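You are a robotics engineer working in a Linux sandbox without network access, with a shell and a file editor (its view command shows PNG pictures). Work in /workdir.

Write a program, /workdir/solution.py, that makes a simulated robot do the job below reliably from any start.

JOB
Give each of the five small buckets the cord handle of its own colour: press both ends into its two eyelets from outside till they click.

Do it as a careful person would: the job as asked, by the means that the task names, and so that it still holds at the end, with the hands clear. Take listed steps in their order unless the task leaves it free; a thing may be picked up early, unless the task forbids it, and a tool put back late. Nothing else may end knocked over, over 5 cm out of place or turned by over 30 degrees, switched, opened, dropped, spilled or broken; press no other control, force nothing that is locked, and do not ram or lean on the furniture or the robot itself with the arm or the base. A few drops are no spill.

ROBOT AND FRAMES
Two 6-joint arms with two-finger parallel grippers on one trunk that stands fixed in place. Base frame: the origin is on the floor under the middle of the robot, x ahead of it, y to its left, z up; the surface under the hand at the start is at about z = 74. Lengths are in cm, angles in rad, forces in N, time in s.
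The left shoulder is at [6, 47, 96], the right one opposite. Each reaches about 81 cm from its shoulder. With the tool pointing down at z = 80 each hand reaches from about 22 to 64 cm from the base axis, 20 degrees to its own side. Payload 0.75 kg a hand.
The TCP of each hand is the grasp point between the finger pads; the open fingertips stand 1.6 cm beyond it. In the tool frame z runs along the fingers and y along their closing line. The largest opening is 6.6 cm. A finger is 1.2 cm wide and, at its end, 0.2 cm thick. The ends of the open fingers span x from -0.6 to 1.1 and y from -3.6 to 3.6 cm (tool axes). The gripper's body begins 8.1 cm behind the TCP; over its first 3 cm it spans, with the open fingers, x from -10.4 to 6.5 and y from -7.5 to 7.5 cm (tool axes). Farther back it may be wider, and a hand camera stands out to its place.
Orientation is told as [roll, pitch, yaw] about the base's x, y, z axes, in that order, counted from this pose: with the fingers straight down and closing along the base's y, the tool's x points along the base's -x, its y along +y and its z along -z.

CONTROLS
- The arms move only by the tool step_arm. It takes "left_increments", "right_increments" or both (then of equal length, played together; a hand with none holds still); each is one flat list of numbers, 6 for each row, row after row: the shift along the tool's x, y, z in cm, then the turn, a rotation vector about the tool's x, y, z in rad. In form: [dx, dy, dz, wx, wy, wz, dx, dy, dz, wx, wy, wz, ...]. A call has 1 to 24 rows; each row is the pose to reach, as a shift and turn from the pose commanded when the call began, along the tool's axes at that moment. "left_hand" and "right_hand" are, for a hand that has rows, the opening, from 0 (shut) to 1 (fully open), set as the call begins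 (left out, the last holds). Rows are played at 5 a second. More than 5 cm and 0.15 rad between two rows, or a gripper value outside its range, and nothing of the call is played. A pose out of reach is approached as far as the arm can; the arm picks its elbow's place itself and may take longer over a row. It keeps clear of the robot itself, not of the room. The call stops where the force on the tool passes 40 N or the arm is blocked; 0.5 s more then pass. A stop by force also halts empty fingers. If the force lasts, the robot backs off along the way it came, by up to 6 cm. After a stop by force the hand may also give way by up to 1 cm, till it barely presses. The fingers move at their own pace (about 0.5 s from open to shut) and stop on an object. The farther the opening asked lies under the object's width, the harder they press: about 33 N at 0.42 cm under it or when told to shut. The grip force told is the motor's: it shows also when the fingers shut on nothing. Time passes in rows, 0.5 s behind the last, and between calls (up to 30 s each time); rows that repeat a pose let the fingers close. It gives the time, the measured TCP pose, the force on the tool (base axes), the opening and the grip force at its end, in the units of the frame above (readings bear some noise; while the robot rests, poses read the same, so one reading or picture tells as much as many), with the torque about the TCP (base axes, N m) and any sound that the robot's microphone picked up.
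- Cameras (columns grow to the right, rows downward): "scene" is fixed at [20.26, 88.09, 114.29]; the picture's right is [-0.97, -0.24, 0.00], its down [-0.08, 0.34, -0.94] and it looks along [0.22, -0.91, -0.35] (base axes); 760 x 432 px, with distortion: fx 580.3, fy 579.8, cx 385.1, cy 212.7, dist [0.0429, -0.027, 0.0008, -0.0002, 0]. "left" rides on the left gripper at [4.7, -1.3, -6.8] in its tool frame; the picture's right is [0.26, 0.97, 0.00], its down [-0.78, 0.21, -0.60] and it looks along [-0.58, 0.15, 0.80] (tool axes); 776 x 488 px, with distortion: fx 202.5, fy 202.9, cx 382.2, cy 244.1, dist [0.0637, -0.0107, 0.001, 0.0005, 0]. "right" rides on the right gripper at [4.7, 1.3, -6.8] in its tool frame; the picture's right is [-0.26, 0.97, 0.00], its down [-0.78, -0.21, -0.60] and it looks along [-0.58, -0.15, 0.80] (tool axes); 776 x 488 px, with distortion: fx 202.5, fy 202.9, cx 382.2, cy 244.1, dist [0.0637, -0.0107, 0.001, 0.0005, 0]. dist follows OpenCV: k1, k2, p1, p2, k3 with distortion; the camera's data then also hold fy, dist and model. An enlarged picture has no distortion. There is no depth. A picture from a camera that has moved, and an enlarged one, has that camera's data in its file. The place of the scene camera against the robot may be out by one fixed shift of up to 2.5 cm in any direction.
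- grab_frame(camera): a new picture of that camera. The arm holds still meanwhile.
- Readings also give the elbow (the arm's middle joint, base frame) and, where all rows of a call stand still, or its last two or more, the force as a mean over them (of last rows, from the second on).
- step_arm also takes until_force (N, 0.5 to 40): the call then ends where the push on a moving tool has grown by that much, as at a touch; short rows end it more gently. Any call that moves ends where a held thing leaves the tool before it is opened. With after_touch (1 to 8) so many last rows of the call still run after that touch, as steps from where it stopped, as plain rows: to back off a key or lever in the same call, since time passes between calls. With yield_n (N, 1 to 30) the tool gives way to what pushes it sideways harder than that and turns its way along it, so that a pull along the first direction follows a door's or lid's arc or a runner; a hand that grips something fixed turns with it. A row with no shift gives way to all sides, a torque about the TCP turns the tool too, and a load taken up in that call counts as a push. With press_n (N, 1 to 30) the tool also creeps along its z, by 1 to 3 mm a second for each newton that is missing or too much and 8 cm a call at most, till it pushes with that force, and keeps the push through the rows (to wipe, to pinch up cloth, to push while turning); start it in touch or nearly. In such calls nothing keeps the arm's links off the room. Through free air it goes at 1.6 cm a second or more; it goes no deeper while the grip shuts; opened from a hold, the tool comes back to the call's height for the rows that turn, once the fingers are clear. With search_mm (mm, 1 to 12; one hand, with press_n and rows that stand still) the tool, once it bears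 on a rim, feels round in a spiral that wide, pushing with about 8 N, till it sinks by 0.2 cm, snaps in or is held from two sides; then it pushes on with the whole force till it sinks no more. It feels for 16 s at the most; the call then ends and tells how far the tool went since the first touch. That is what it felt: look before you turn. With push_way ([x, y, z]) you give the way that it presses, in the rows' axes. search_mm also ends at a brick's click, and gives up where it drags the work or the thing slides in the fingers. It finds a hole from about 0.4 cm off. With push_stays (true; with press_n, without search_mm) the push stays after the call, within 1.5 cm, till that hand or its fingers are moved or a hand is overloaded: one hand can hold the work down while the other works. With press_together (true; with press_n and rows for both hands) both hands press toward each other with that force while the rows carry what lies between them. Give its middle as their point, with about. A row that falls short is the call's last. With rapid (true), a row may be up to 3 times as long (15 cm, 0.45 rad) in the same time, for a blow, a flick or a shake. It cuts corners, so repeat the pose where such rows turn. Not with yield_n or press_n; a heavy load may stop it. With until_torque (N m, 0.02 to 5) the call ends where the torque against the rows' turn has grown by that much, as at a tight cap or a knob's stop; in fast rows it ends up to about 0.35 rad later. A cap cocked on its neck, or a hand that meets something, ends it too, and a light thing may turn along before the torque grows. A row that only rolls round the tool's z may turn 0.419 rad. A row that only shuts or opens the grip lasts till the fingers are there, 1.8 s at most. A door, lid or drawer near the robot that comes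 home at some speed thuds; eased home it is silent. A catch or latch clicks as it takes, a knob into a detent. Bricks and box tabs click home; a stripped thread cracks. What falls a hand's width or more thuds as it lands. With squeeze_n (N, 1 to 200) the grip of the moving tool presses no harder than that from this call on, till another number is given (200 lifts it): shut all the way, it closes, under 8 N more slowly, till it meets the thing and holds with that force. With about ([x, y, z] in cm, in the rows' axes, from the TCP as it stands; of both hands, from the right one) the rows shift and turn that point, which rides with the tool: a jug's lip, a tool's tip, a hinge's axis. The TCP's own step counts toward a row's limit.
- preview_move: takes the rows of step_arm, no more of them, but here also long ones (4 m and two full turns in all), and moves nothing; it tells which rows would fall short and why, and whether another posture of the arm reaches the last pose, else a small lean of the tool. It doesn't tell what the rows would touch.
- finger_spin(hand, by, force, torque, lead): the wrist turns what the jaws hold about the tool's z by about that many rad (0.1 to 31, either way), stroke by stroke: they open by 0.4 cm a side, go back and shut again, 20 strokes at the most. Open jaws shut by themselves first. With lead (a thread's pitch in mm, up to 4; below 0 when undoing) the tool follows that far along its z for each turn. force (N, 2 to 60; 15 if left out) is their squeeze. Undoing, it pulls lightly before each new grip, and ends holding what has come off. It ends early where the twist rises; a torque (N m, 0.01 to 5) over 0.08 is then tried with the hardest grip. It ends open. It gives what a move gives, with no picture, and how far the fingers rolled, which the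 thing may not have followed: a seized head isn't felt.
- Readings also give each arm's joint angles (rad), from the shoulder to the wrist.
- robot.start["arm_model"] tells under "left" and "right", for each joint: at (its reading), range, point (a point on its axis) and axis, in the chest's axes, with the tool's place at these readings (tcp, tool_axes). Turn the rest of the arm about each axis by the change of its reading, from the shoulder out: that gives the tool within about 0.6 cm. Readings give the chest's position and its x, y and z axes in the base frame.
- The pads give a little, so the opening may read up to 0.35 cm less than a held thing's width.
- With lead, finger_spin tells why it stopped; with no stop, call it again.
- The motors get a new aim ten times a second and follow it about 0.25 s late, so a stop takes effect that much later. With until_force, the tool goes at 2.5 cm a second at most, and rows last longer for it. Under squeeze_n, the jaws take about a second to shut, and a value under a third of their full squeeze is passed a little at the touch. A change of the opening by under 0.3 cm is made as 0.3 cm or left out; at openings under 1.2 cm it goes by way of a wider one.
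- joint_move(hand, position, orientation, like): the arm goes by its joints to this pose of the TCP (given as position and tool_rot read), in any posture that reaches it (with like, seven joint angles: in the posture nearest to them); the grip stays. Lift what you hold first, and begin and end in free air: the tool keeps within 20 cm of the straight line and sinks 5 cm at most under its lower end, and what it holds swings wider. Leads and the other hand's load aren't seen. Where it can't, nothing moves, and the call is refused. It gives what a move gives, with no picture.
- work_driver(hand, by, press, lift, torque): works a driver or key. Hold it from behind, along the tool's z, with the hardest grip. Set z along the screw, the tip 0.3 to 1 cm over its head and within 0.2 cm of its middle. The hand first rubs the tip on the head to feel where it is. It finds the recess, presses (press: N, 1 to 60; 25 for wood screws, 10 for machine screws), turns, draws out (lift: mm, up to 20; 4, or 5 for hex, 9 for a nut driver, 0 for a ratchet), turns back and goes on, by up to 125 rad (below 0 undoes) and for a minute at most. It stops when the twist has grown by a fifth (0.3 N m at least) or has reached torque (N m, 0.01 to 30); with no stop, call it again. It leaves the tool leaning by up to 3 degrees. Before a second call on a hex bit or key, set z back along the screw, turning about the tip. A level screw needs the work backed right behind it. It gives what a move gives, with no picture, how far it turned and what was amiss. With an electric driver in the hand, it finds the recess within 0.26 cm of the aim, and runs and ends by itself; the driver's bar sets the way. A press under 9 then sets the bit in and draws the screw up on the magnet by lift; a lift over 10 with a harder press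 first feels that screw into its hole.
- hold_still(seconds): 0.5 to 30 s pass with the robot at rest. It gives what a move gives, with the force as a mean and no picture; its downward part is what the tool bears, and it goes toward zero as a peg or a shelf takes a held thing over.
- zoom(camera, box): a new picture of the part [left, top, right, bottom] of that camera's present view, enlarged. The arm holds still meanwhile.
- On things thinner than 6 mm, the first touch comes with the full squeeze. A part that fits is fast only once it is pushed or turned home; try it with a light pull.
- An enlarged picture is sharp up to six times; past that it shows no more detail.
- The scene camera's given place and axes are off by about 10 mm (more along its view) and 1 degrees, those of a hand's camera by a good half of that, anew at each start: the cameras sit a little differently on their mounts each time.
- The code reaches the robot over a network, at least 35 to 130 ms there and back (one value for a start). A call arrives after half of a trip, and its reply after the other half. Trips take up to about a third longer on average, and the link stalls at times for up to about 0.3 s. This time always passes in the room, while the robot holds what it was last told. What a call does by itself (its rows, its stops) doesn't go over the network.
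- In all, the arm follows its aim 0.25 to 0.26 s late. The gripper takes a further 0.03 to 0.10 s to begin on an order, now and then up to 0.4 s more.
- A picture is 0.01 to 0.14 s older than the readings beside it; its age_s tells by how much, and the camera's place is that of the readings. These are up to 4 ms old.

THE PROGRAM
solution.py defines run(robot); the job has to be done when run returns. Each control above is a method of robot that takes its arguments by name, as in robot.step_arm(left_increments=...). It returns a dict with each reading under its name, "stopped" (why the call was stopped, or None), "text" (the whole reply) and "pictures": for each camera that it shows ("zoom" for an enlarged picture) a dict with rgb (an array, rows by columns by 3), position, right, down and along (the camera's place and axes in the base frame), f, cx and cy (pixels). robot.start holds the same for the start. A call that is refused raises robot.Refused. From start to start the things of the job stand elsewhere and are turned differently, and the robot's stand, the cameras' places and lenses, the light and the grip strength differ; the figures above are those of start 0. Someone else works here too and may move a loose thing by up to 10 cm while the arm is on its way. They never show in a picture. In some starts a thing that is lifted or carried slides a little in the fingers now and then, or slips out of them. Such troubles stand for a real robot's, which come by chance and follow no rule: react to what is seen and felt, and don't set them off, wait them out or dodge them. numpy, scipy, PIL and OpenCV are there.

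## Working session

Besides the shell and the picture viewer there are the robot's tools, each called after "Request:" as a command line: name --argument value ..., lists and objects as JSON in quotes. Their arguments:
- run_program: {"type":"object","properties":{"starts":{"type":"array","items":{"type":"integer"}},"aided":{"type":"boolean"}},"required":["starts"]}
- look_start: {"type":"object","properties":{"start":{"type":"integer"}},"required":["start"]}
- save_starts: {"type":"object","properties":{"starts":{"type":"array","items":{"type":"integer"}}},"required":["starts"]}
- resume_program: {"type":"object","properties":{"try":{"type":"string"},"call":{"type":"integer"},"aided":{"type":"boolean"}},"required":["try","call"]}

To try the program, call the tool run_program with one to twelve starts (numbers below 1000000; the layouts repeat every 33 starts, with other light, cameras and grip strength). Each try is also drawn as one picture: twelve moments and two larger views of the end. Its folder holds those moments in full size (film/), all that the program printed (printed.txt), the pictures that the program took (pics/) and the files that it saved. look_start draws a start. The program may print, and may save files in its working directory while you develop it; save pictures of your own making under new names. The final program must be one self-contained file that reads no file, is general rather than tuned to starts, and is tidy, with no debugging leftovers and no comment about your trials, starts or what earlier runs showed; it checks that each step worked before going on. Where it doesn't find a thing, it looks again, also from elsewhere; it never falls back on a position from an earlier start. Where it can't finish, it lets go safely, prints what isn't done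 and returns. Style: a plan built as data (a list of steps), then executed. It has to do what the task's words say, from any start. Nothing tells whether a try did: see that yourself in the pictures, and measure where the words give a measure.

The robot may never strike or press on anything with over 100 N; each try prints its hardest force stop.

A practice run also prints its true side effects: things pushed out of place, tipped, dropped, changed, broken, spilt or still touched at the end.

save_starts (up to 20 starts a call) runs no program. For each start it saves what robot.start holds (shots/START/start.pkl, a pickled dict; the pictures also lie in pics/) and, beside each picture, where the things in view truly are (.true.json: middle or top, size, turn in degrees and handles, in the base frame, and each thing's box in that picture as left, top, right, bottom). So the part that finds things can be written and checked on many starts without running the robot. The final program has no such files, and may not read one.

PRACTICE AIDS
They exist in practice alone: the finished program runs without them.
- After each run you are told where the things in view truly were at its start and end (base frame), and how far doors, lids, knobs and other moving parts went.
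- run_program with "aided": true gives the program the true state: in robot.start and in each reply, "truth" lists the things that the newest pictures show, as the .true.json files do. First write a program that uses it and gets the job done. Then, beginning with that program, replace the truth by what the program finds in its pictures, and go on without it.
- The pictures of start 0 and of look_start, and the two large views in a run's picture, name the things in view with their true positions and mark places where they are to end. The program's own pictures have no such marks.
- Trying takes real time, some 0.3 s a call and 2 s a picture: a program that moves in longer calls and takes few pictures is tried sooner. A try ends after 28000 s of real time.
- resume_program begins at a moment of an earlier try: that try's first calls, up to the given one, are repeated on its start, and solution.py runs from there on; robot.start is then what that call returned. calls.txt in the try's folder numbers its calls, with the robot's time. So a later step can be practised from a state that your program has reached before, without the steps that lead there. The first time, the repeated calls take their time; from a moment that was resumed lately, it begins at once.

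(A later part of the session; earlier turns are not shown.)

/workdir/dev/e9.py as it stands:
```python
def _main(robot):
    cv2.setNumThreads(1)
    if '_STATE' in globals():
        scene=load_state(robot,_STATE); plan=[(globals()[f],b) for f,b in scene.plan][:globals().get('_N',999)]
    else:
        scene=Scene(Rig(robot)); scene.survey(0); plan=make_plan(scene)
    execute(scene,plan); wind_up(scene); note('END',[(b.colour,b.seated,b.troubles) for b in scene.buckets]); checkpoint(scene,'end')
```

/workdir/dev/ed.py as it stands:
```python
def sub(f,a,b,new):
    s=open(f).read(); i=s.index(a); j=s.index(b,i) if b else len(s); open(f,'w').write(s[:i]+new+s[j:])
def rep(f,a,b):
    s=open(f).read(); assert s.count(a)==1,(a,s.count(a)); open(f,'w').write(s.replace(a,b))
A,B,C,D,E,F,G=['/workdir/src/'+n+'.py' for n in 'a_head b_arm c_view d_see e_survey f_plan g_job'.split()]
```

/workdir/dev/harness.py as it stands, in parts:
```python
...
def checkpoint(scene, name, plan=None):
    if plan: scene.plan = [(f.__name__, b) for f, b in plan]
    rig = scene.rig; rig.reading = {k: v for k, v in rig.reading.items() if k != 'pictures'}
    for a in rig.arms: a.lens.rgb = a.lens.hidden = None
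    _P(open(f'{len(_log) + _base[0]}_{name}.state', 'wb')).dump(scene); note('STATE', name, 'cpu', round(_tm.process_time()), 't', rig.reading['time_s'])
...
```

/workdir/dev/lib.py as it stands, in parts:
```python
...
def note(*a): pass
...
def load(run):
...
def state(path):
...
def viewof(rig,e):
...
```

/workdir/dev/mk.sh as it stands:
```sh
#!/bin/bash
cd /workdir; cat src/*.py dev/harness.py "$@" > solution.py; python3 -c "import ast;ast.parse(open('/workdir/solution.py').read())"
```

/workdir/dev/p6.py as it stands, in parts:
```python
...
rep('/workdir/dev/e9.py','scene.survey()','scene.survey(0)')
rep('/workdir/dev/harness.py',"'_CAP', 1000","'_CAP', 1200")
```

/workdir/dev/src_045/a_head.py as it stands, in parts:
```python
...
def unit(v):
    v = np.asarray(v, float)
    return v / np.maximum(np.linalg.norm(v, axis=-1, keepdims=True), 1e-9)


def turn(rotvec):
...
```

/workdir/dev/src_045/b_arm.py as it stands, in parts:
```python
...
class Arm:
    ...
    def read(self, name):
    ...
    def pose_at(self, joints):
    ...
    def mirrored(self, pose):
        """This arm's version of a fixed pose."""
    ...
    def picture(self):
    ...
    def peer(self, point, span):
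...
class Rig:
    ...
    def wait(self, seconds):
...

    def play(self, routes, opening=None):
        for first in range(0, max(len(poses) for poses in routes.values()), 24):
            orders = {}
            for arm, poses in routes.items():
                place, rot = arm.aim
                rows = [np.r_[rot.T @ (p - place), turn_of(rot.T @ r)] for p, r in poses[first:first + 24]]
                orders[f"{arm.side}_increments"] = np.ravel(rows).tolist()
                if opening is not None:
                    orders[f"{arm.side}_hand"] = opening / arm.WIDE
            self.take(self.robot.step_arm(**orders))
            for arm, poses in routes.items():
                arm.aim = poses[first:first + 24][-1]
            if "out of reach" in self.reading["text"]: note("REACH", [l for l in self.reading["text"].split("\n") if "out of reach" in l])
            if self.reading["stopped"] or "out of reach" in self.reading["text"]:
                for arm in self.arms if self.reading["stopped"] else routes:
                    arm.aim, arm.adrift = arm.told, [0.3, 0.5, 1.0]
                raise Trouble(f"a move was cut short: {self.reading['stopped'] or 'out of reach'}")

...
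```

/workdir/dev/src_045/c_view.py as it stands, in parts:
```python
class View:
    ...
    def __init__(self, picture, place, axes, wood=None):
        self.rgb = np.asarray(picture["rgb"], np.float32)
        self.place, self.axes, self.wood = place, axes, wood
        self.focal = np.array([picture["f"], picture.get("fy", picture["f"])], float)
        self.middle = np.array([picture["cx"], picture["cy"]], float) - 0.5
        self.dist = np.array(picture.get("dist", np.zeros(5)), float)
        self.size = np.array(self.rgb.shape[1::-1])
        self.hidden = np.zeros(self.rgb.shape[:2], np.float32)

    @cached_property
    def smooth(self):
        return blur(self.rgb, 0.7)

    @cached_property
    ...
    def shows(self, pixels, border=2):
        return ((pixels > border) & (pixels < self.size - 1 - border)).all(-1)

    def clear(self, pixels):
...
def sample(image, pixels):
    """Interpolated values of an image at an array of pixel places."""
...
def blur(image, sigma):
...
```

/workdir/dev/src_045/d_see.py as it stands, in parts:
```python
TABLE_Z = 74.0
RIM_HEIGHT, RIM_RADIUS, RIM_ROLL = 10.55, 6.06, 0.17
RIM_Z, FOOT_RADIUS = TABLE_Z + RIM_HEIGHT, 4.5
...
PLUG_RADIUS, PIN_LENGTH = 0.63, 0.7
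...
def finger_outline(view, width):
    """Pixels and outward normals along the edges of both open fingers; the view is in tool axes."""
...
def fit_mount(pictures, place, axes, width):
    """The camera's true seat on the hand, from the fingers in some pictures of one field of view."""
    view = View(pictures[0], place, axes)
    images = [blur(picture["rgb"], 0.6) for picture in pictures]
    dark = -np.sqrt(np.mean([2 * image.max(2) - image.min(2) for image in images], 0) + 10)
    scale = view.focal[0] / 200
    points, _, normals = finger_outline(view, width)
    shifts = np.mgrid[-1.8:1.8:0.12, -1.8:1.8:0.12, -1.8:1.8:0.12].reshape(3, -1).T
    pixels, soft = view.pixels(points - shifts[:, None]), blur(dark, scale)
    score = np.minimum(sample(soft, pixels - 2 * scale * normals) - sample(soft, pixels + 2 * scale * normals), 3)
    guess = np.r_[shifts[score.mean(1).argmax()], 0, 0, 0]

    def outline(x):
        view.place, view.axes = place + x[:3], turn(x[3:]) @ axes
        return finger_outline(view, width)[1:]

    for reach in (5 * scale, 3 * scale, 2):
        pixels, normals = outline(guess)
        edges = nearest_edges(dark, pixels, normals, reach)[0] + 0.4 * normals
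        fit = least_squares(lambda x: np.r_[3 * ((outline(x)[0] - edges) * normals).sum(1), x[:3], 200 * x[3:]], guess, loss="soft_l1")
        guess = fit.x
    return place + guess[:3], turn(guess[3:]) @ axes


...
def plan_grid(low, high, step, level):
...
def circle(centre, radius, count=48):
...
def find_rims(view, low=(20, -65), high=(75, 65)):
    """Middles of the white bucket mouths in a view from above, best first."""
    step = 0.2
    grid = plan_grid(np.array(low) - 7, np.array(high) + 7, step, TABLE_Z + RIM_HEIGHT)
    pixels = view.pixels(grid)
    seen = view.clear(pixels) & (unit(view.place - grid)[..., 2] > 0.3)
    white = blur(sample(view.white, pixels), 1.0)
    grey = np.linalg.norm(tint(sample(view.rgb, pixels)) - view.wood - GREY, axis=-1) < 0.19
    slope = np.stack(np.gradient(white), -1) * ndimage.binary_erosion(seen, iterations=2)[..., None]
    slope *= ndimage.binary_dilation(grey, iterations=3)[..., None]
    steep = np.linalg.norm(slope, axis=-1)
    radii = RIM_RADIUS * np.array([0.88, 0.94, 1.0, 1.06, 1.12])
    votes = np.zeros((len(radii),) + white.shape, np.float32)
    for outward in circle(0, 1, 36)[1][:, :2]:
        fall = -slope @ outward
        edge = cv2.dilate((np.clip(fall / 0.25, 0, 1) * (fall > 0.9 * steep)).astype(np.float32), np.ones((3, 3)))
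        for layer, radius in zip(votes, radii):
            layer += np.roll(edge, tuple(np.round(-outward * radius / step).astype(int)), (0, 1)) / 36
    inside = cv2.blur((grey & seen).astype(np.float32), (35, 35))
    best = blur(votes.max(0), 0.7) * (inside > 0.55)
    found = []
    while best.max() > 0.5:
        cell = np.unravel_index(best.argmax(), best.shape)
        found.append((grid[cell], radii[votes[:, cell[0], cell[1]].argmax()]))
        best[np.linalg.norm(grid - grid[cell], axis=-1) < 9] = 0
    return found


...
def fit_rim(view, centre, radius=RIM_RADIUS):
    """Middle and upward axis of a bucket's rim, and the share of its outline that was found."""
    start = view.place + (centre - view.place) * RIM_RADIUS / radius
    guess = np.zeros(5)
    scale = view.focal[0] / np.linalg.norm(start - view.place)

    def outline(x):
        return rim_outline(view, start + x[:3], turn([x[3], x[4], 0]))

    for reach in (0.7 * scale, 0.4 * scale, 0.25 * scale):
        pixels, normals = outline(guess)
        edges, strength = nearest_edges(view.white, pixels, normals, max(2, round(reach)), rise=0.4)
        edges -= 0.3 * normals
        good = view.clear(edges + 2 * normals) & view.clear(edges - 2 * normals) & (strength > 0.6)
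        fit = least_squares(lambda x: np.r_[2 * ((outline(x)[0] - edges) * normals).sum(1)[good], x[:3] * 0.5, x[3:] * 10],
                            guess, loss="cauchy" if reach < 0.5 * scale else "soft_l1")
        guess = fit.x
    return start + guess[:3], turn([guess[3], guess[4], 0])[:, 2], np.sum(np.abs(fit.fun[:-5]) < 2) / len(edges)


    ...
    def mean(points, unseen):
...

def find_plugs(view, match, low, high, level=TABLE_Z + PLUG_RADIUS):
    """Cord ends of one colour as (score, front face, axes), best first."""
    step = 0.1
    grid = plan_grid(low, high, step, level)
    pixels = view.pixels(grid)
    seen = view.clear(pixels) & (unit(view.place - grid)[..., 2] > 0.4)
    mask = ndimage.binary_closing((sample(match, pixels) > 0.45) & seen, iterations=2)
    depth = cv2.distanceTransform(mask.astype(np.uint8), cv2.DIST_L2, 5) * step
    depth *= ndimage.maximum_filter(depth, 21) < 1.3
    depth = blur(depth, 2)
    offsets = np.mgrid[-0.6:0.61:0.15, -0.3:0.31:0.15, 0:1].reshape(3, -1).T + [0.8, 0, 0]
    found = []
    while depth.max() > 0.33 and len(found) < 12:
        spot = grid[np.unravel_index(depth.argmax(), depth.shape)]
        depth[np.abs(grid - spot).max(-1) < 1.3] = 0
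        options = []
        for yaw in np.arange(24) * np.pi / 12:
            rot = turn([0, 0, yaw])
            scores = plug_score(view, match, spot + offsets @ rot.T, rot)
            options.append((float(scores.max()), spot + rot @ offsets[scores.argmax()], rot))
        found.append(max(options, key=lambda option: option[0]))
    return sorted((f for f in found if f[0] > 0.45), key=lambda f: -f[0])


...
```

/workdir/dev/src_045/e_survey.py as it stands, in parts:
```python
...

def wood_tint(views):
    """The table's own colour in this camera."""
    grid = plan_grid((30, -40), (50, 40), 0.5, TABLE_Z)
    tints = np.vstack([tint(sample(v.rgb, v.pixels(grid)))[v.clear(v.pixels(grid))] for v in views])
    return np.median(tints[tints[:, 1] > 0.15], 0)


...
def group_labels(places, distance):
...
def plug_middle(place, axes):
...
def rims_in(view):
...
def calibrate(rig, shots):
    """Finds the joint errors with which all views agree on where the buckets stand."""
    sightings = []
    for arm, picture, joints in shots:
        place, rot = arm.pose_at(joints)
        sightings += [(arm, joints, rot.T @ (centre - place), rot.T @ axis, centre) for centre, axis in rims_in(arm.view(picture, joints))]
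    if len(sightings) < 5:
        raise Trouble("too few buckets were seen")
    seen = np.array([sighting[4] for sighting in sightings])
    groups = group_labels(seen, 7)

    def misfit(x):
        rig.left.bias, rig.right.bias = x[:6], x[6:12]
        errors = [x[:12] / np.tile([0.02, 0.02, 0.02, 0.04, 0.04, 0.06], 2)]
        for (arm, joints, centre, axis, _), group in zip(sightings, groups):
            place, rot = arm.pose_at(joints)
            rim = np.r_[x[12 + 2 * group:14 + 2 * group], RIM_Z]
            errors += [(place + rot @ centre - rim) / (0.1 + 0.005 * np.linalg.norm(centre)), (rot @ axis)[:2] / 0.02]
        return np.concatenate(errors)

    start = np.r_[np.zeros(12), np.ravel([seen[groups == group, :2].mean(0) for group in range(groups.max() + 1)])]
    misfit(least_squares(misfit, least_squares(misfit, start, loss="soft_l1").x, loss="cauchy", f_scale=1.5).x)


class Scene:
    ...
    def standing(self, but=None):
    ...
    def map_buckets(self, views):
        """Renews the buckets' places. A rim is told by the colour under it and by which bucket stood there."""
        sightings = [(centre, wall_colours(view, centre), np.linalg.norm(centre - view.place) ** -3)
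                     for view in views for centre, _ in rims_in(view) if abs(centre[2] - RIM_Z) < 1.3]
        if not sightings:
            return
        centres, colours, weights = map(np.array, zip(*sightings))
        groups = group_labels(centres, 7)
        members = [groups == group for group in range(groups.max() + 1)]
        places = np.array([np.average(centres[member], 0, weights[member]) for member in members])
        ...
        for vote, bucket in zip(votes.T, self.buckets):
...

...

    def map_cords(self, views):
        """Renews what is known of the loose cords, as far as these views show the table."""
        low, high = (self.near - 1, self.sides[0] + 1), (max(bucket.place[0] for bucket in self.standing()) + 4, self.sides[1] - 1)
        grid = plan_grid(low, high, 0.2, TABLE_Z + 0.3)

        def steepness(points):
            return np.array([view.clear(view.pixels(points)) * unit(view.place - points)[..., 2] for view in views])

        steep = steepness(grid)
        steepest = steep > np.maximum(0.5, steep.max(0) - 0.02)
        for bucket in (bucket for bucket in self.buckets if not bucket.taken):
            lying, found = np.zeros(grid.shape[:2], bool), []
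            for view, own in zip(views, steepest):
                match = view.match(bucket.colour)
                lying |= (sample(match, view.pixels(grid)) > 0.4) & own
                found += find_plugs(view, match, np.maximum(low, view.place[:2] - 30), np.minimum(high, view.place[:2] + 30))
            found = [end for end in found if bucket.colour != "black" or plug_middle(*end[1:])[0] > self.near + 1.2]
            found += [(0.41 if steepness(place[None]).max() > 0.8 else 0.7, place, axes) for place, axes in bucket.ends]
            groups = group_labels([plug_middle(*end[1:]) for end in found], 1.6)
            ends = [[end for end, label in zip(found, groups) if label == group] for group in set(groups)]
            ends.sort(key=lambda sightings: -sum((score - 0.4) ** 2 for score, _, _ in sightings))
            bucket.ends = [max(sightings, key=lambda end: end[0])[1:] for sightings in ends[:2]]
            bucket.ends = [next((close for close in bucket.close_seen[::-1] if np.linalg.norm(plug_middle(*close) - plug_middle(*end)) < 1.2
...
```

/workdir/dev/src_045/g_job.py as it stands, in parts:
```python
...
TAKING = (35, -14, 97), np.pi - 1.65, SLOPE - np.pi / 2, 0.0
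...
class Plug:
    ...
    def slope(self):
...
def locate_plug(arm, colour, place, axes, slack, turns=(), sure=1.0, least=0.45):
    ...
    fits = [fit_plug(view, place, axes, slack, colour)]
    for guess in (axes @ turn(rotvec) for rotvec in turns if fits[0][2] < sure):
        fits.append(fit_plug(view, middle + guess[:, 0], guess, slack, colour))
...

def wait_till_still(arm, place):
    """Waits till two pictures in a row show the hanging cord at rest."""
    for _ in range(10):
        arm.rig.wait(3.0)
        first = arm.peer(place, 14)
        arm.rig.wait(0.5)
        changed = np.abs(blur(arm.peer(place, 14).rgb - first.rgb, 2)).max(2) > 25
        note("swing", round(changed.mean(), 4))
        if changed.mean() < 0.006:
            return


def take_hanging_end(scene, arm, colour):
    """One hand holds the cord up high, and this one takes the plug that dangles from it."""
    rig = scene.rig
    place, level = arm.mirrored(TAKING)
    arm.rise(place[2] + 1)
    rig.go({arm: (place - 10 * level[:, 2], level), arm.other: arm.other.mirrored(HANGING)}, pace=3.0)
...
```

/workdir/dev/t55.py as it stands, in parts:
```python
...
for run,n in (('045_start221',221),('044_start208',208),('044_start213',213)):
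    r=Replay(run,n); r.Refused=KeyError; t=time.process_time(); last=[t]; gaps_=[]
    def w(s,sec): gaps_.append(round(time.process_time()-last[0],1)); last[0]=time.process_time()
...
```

```bash
cd /workdir/dev && python3 - <<'E'
from ed import *
rep(D,'''    shifts = np.mgrid[-1.8:1.8:0.12, -1.8:1.8:0.12, -1.8:1.8:0.12].reshape(3, -1).T
    pixels, soft = view.pixels(points - shifts[:, None]), blur(dark, scale)
    score = np.minimum(sample(soft, pixels - 2 * scale * normals) - sample(soft, pixels + 2 * scale * normals), 3)
    guess = np.r_[shifts[score.mean(1).argmax()], 0, 0, 0]

    def outline(x):
        view.place, view.axes = place + x[:3], turn(x[3:]) @ axes
        return finger_outline(view, width)[1:]

''','''    soft = blur(dark, scale)

    def contrast(some_shifts):
        at = view.pixels(points - some_shifts[:, None])
        return np.minimum(sample(soft, at - 2 * scale * normals) - sample(soft, at + 2 * scale * normals), 3).mean(1)

    def outline(x):
        view.place, view.axes = place + x[:3], turn(x[3:]) @ axes
        return finger_outline(view, width)[1:]

    shifts = np.mgrid[-1.8:1.8:0.12, -1.8:1.8:0.12, -1.8:1.8:0.12].reshape(3, -1).T
    guess = np.r_[shifts[np.hstack([contrast(part) for part in np.array_split(shifts, 60)]).argmax()], 0, 0, 0]
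''')
rep(D,'''    grid = plan_grid(np.array(low) - 7, np.array(high) + 7, step, TABLE_Z + RIM_HEIGHT)
''','''    grid = plan_grid(np.array(low) - 7, np.array(high) + 7, step, RIM_Z)
''')
rep(D,'''    slope = np.stack(np.gradient(white), -1) * ndimage.binary_erosion(seen, iterations=2)[..., None]
    slope *= ndimage.binary_dilation(grey, iterations=3)[..., None]
    steep = np.linalg.norm(slope, axis=-1)
''','''    slope = np.array(np.gradient(white)) * (ndimage.binary_erosion(seen, iterations=2) & ndimage.binary_dilation(grey, iterations=3))
    steep = 0.9 * np.hypot(*slope)
''')
rep(D,'''    for outward in circle(0, 1, 36)[1][:, :2]:
        fall = -slope @ outward
        edge = cv2.dilate((np.clip(fall / 0.25, 0, 1) * (fall > 0.9 * steep)).astype(np.float32), np.ones((3, 3)))
''','''    for outward in circle(0, 1, 36)[1][:, :2].astype(np.float32):
        fall = -outward[0] * slope[0] - outward[1] * slope[1]
        edge = cv2.dilate(np.minimum(4 * fall, 1) * (fall > steep), np.ones((3, 3)))
''')
rep(D,'''guess, loss="cauchy" if reach < 0.5 * scale else "soft_l1")''','''guess, loss="cauchy" if reach < 0.5 * scale else "soft_l1", ftol=1e-4)''')
sub(D,'def find_plugs(','    mask = ndimage.binary_closing','''def find_plugs(view, match, grid, pixels, seen):
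    """Cord ends of one colour as (score, front face, axes), best first; a fine grid on the table is given with its pixels."""
    step = grid[1, 0, 0] - grid[0, 0, 0]
''')
rep(D,'''    mask = ndimage.binary_closing((sample(match, pixels) > 0.45) & seen, iterations=2)
    depth = cv2.distanceTransform(mask.astype(np.uint8), cv2.DIST_L2, 5) * step
    depth *= ndimage.maximum_filter(depth, 21) < 1.3
''','''    mask = ndimage.binary_closing((sample(match, pixels) > 0.45) & seen, iterations=2)
    depth = cv2.distanceTransform(mask.astype(np.uint8), cv2.DIST_L2, 5) * np.float32(step)
    depth *= cv2.dilate(depth, np.ones((21, 21))) < 1.3
''')
rep(D,'''        depth[np.abs(grid - spot).max(-1) < 1.3] = 0
''','''        depth[np.ix_(np.abs(grid[:, 0, 0] - spot[0]) < 1.3, np.abs(grid[0, :, 1] - spot[1]) < 1.3)] = 0
''')
sub(E,'    def map_cords(self, views):',None,'''    def map_cords(self, views):
        """Renews what is known of the loose cords, as far as these views show the table."""
        low, high = (self.near - 1, self.sides[0] + 1), (max(bucket.place[0] for bucket in self.standing()) + 4, self.sides[1] - 1)
        grid = plan_grid(low, high, 0.2, TABLE_Z + 0.3)
        steepest = np.maximum(0.5, steepness(views, grid) - 0.02)
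        found = {bucket: [] for bucket in self.buckets if not bucket.taken}
        lying = {bucket: np.zeros(grid.shape[:2], bool) for bucket in found}
        for view in self.rig.paced(views if found else []):
            pixels, own = view.pixels(grid), steepness([view], grid) > steepest
            fine = plan_grid(np.maximum(low, view.place[:2] - 30), np.minimum(high, view.place[:2] + 30), 0.1, TABLE_Z + PLUG_RADIUS)
            fine_pixels = view.pixels(fine)
            seen = view.clear(fine_pixels) & (unit(view.place - fine)[..., 2] > 0.4)
            for bucket in found:
                match = view.match(bucket.colour)
                lying[bucket] |= (sample(match, pixels) > 0.4) & own
                found[bucket] += find_plugs(view, match, fine, fine_pixels, seen)
        for bucket, ends in found.items():
            ends = [end for end in ends if bucket.colour != "black" or plug_middle(*end[1:])[0] > self.near + 1.2]
            bucket.choose_ends(ends + [(0.41 if steepness(views, place[None])[0] > 0.8 else 0.7, place, axes) for place, axes in bucket.ends])
            unseen = bucket.cord[steepness(views, bucket.cord) < 0.5] if len(bucket.cord) else bucket.cord
            bucket.cord = np.vstack([grid[lying[bucket] & (grid[..., 0] > self.near + 1.5)], unseen])
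''')
rep(E,'''

def wood_tint(views):''','''
    def choose_ends(self, found):
        """Takes the two best attested of some (score, place, axes) for the cord's ends; a close look counts above all."""
        groups = group_labels([plug_middle(*end[1:]) for end in found], 1.6)
        ends = [[end for end, label in zip(found, groups) if label == group] for group in set(groups)]
        ends.sort(key=lambda sightings: -sum((score - 0.4) ** 2 for score, _, _ in sightings))
        best = [max(sightings, key=lambda end: end[0])[1:] for sightings in ends[:2]]
        self.ends = [next((close for close in self.close_seen[::-1] if np.linalg.norm(plug_middle(*close) - plug_middle(*end)) < 1.2
                           and abs(close[1][:, 0] @ end[1][:, 0]) > 0.9), end) for end in best]


def steepness(views, points):
    """The sine of the steepest angle at which any of the views shows each point."""
    return np.max([view.clear(view.pixels(points)) * unit(view.place - points)[..., 2] for view in views], 0)


def wood_tint(views):''')
rep(E,'''    for arm, picture, joints in shots:
        place, rot = arm.pose_at(joints)''','''    for arm, picture, joints in rig.paced(shots):
        place, rot = arm.pose_at(joints)''')
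rep(E,'''                     for view in views for centre, _ in rims_in(view) if''','''                     for view in self.rig.paced(views) for centre, _ in rims_in(view) if''')
rep(B,'''    def play(self, routes, opening=None):''','''    def paced(self, items):
        """The items of a long computation one by one, with a fresh reading of the robot now and then."""
        for count, item in enumerate(items, 1):
            if count % 6 == 0:
                self.wait(0.5)
            yield item

    def play(self, routes, opening=None):''')
rep(G,'''    for guess in (axes @ turn(rotvec) for rotvec in turns if fits[0][2] < sure):''','''    for guess in arm.rig.paced(axes @ turn(rotvec) for rotvec in turns if fits[0][2] < sure):''')
rep(A,'''    return v / np.maximum(np.linalg.norm(v, axis=-1, keepdims=True), 1e-9)''','''    return v / np.maximum(np.sqrt(np.einsum("...i,...i", v, v)), 1e-9)[..., None]''')
rep(C,'''        return ((pixels > border) & (pixels < self.size - 1 - border)).all(-1)''','''        within = (pixels > border) & (pixels < self.size - 1 - border)
        return within[..., 0] & within[..., 1]''')
E
OMP_NUM_THREADS=1 python3 t55.py; sed -i 's/^r=Replay/Rig.wait=lambda s,t:0\nr=Replay/' t54.py; OMP_NUM_THREADS=1 python3 t54.py | grep -v "nix/store" | cut -c1-150
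```

```text
045_start221 cpu 38 [5.5, 4.6, 8.8, 4.6, 7.4, 3.7]
044_start208 cpu 36 [5.3, 3.7, 7.9, 4.0, 5.5, 5.0]
044_start213 cpu 37 [5.5, 3.1, 8.2, 5.0, 6.9, 4.4]
409 MB
221 [0.    0.    0.    0.    0.    0.001 0.001 0.    0.001 0.001 0.    0.    0.    0.145 0.05  0.    0.    0.    0.    0.   ]
208 [0.    0.    0.    0.    0.    0.    0.001 0.001 0.002 0.001 0.    0.    0.    0.    0.    0.    1.    0.    0.    1.   ]
213 [0. 0. 0. 0. 0. 0. 0. 0. 0. 0. 0. 0. 0. 0. 0. 1. 0. 0. 0. 0.]
load 102 MB 1.3
shoot 131 MB 1.9
fit_mount 195 MB 3.2
fit_mount 199 MB 4.4
calibrate 199 MB 18.4
map_buckets 355 MB 30.3
map_edges 355 MB 30.9
map_cords 365 MB 44.6
end 365 MB 44.9
Thu Dec 24 11:52:31 2026    /tmp/prof

         6147513 function calls (6145460 primitive calls) in 46.073 seconds

   Ordered by: cumulative time
   List reduced from 566 to 32 due to restriction <32>

   ncalls  tottime  percall  cumtime  percall filename:lineno(function)
        1    0.000    0.000   46.073   46.073 {built-in method builtins.exec}
        1    0.000    0.000   46.073   46.073 <string>:1(<module>)
        1    0.010    0.010   45.798   45.798 SRC:955(survey)
        7    0.010    0.001   45.126    6.447 /workdir/dev/t54.py:8(g)
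       32    0.069    0.002   23.474    0.734 SRC:906(rims_in)
       32    6.874    0.215   15.486    0.484 SRC:529(find_rims)
        1    0.133    0.133   15.445   15.445 SRC:1014(map_cords)
        1    0.005    0.005   14.362   14.362 SRC:911(calibrate)
        1    0.001    0.001   11.916   11.916 SRC:988(map_buckets)
       80    0.335    0.004    9.209    0.115 SRC:689(find_plugs)
    31527    5.916    0.000    8.041    0.000 SRC:397(pixels)
       88    0.025    0.000    7.919    0.090 SRC:565(fit_rim)
     2376    0.240    0.000    6.989    0.003 SRC:671(plug_score)
     9013    0.132    0.000    4.922    0.001 SRC:579(<lambda>)
    20480    0.351    0.000    4.830    0.000 SRC:424(sample)
     9277    0.059    0.000    4.592    0.000 SRC:571(outline)
     9504    0.462    0.000    4.318    0.000 SRC:682(mean)
     9277    0.378    0.000    4.219    0.000 SRC:556(rim_outline)
       80    0.002    0.000    2.979    0.037 SRC:394(match)
       80    1.682    0.021    2.977    0.037 SRC:594(likeness)
```

```bash
cd /workdir/dev && python3 - <<'E'
from ed import *
rep(C,'''        self.rgb = np.asarray(picture["rgb"], np.float32)
''','''        self.image = np.asarray(picture["rgb"])
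''')
rep(C,'''        self.size = np.array(self.rgb.shape[1::-1])
        self.hidden = np.zeros(self.rgb.shape[:2], np.float32)

    @cached_property
    def smooth(self):
        return blur(self.rgb, 0.7)
''','''        self.size = np.array(self.image.shape[1::-1])
        self.hidden = np.zeros(self.image.shape[:2], np.float32)

    @property
    def rgb(self):
        return self.image.astype(np.float32)

    @property
    def smooth(self):
        return blur(self.image, 0.7)
''')
rep('/workdir/dev/harness.py','a.lens.rgb = ','a.lens.image = ')
sub(G,'def wait_till_still(','def take_hanging_end(','''def wait_till_still(arm, place):
    """Waits till two pictures in a row show the cord that hangs about a place at rest."""
    patch = place + plan_grid((-8, -5), (8, 5), 0.05, 0)[..., [0, 2, 1]]

    def look(pause):
        arm.rig.wait(pause)
        view = arm.peer(place, 14)
        return blur(sample(view.rgb, view.pixels(patch)), 2)

    for _ in range(10):
        changed = np.abs(look(3.0) - look(0.5)).max(2) > 35
        note("swing", round(changed.mean(), 4))
        if changed.mean() < 0.006:
            return


''')
E
cat > t57.py <<'E'
from lib import *
import re
for run,pairs in (('044_start220',[(557,559)]),('045_start221',None),('045_start232',None)):
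    d=load(run); P={e['i']:e for e in d['pics']}; S=state(run+'/*.state') if glob.glob('/workdir/runs/'+run+'/*.state') else None
    pairs=pairs or [(int(m)-2,int(m)) for m in re.findall(r'\[(\d+)\] swing',open('/workdir/runs/'+run+'/log.txt').read())]
    o=[]
    for pr in pairs:
        I=[]
        for i in pr:
            v,a=viewof(S.rig,P[i]); patch=a.mirrored(TAKING)[0]+plan_grid((-8,-5),(8,5),0.05,0)[...,[0,2,1]]
            I.append(blur(sample(v.rgb,v.pixels(patch)),2))
        o.append(float(round((np.abs(I[0]-I[1]).max(2)>35).mean(),4)))
    print(run,o,'shift 0.3cm:',(np.abs(I[0]-np.where((np.abs(np.arange(320)-160)<40)[:,None,None],np.roll(I[0],6,0),I[0])).max(2)>35).mean())
E
python3 t57.py; OMP_NUM_THREADS=1 python3 t55.py
```

```text
045_start221 cpu 34 [4.5, 3.0, 7.8, 4.5, 7.3, 4.3]
044_start208 cpu 35 [5.5, 3.2, 6.8, 3.8, 6.5, 4.6]
044_start213 cpu 40 [5.3, 4.1, 8.0, 4.1, 7.8, 5.8]
240 MB
221 [0.    0.    0.    0.    0.    0.001 0.001 0.    0.001 0.001 0.    0.    0.    0.145 0.05  0.    0.    0.    0.    0.   ]
208 [0.    0.    0.    0.    0.    0.    0.001 0.001 0.002 0.001 0.    0.    0.    0.    0.    0.    1.    0.    0.    1.   ]
213 [0. 0. 0. 0. 0. 0. 0. 0. 0. 0. 0. 0. 0. 0. 0. 1. 0. 0. 0. 0.]Traceback (most recent call last):
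  File "/workdir/dev/t57.py", line 4, in <module>
    d=load(run); P={e['i']:e for e in d['pics']}; S=state(run+'/*.state') if glob.glob('/workdir/runs/'+run+'/*.state') else None
                                                    ~~~~~^^^^^^^^^^^^^^^^
  File "/workdir/dev/lib.py", line 73, in state
    return U(open(sorted(glob.glob(path if path[0]=='/' else '/workdir/runs/'+path),key=lambda f:int(os.path.basename(f).split('_')[0]))[0],'rb')).load()
           ~~~~~~~~~~~~~~~~~~~~~~~~~~~~~~~~~~~~~~~~~~~~~~~~~~~~~~~~~~~~~~~~~~~~~~~~~~~~~~~~~~~~~~~~~~~~~~~~~~~~~~~~~~~~~~~~~~~~~~~~~~~~~~~~~~~~~~~~~~~~^^
AttributeError: Can't get attribute 'Refused' on <module '__main__' from '/workdir/dev/t57.py'>
```

```bash
cd /workdir/dev && echo "class Refused(Exception): pass" >> lib.py && python3 t57.py
```

```text
044_start220 [0.1038] shift 0.3cm: 0.04440625
045_start221 [0.0, 0.0003, 0.0, 0.0, 0.0, 0.0, 0.0, 0.0, 0.0007, 0.0001, 0.0, 0.0001, 0.0005, 0.0] shift 0.3cm: 0.054234375
045_start232 [0.0, 0.0, 0.0, 0.0, 0.0, 0.0, 0.0, 0.0, 0.0, 0.0, 0.0, 0.0, 0.0, 0.0, 0.0, 0.0009, 0.0] shift 0.3cm: 0.0216875
```

```bash
cd /workdir && dev/mk.sh dev/e9.py
```

```text
(no output)
```

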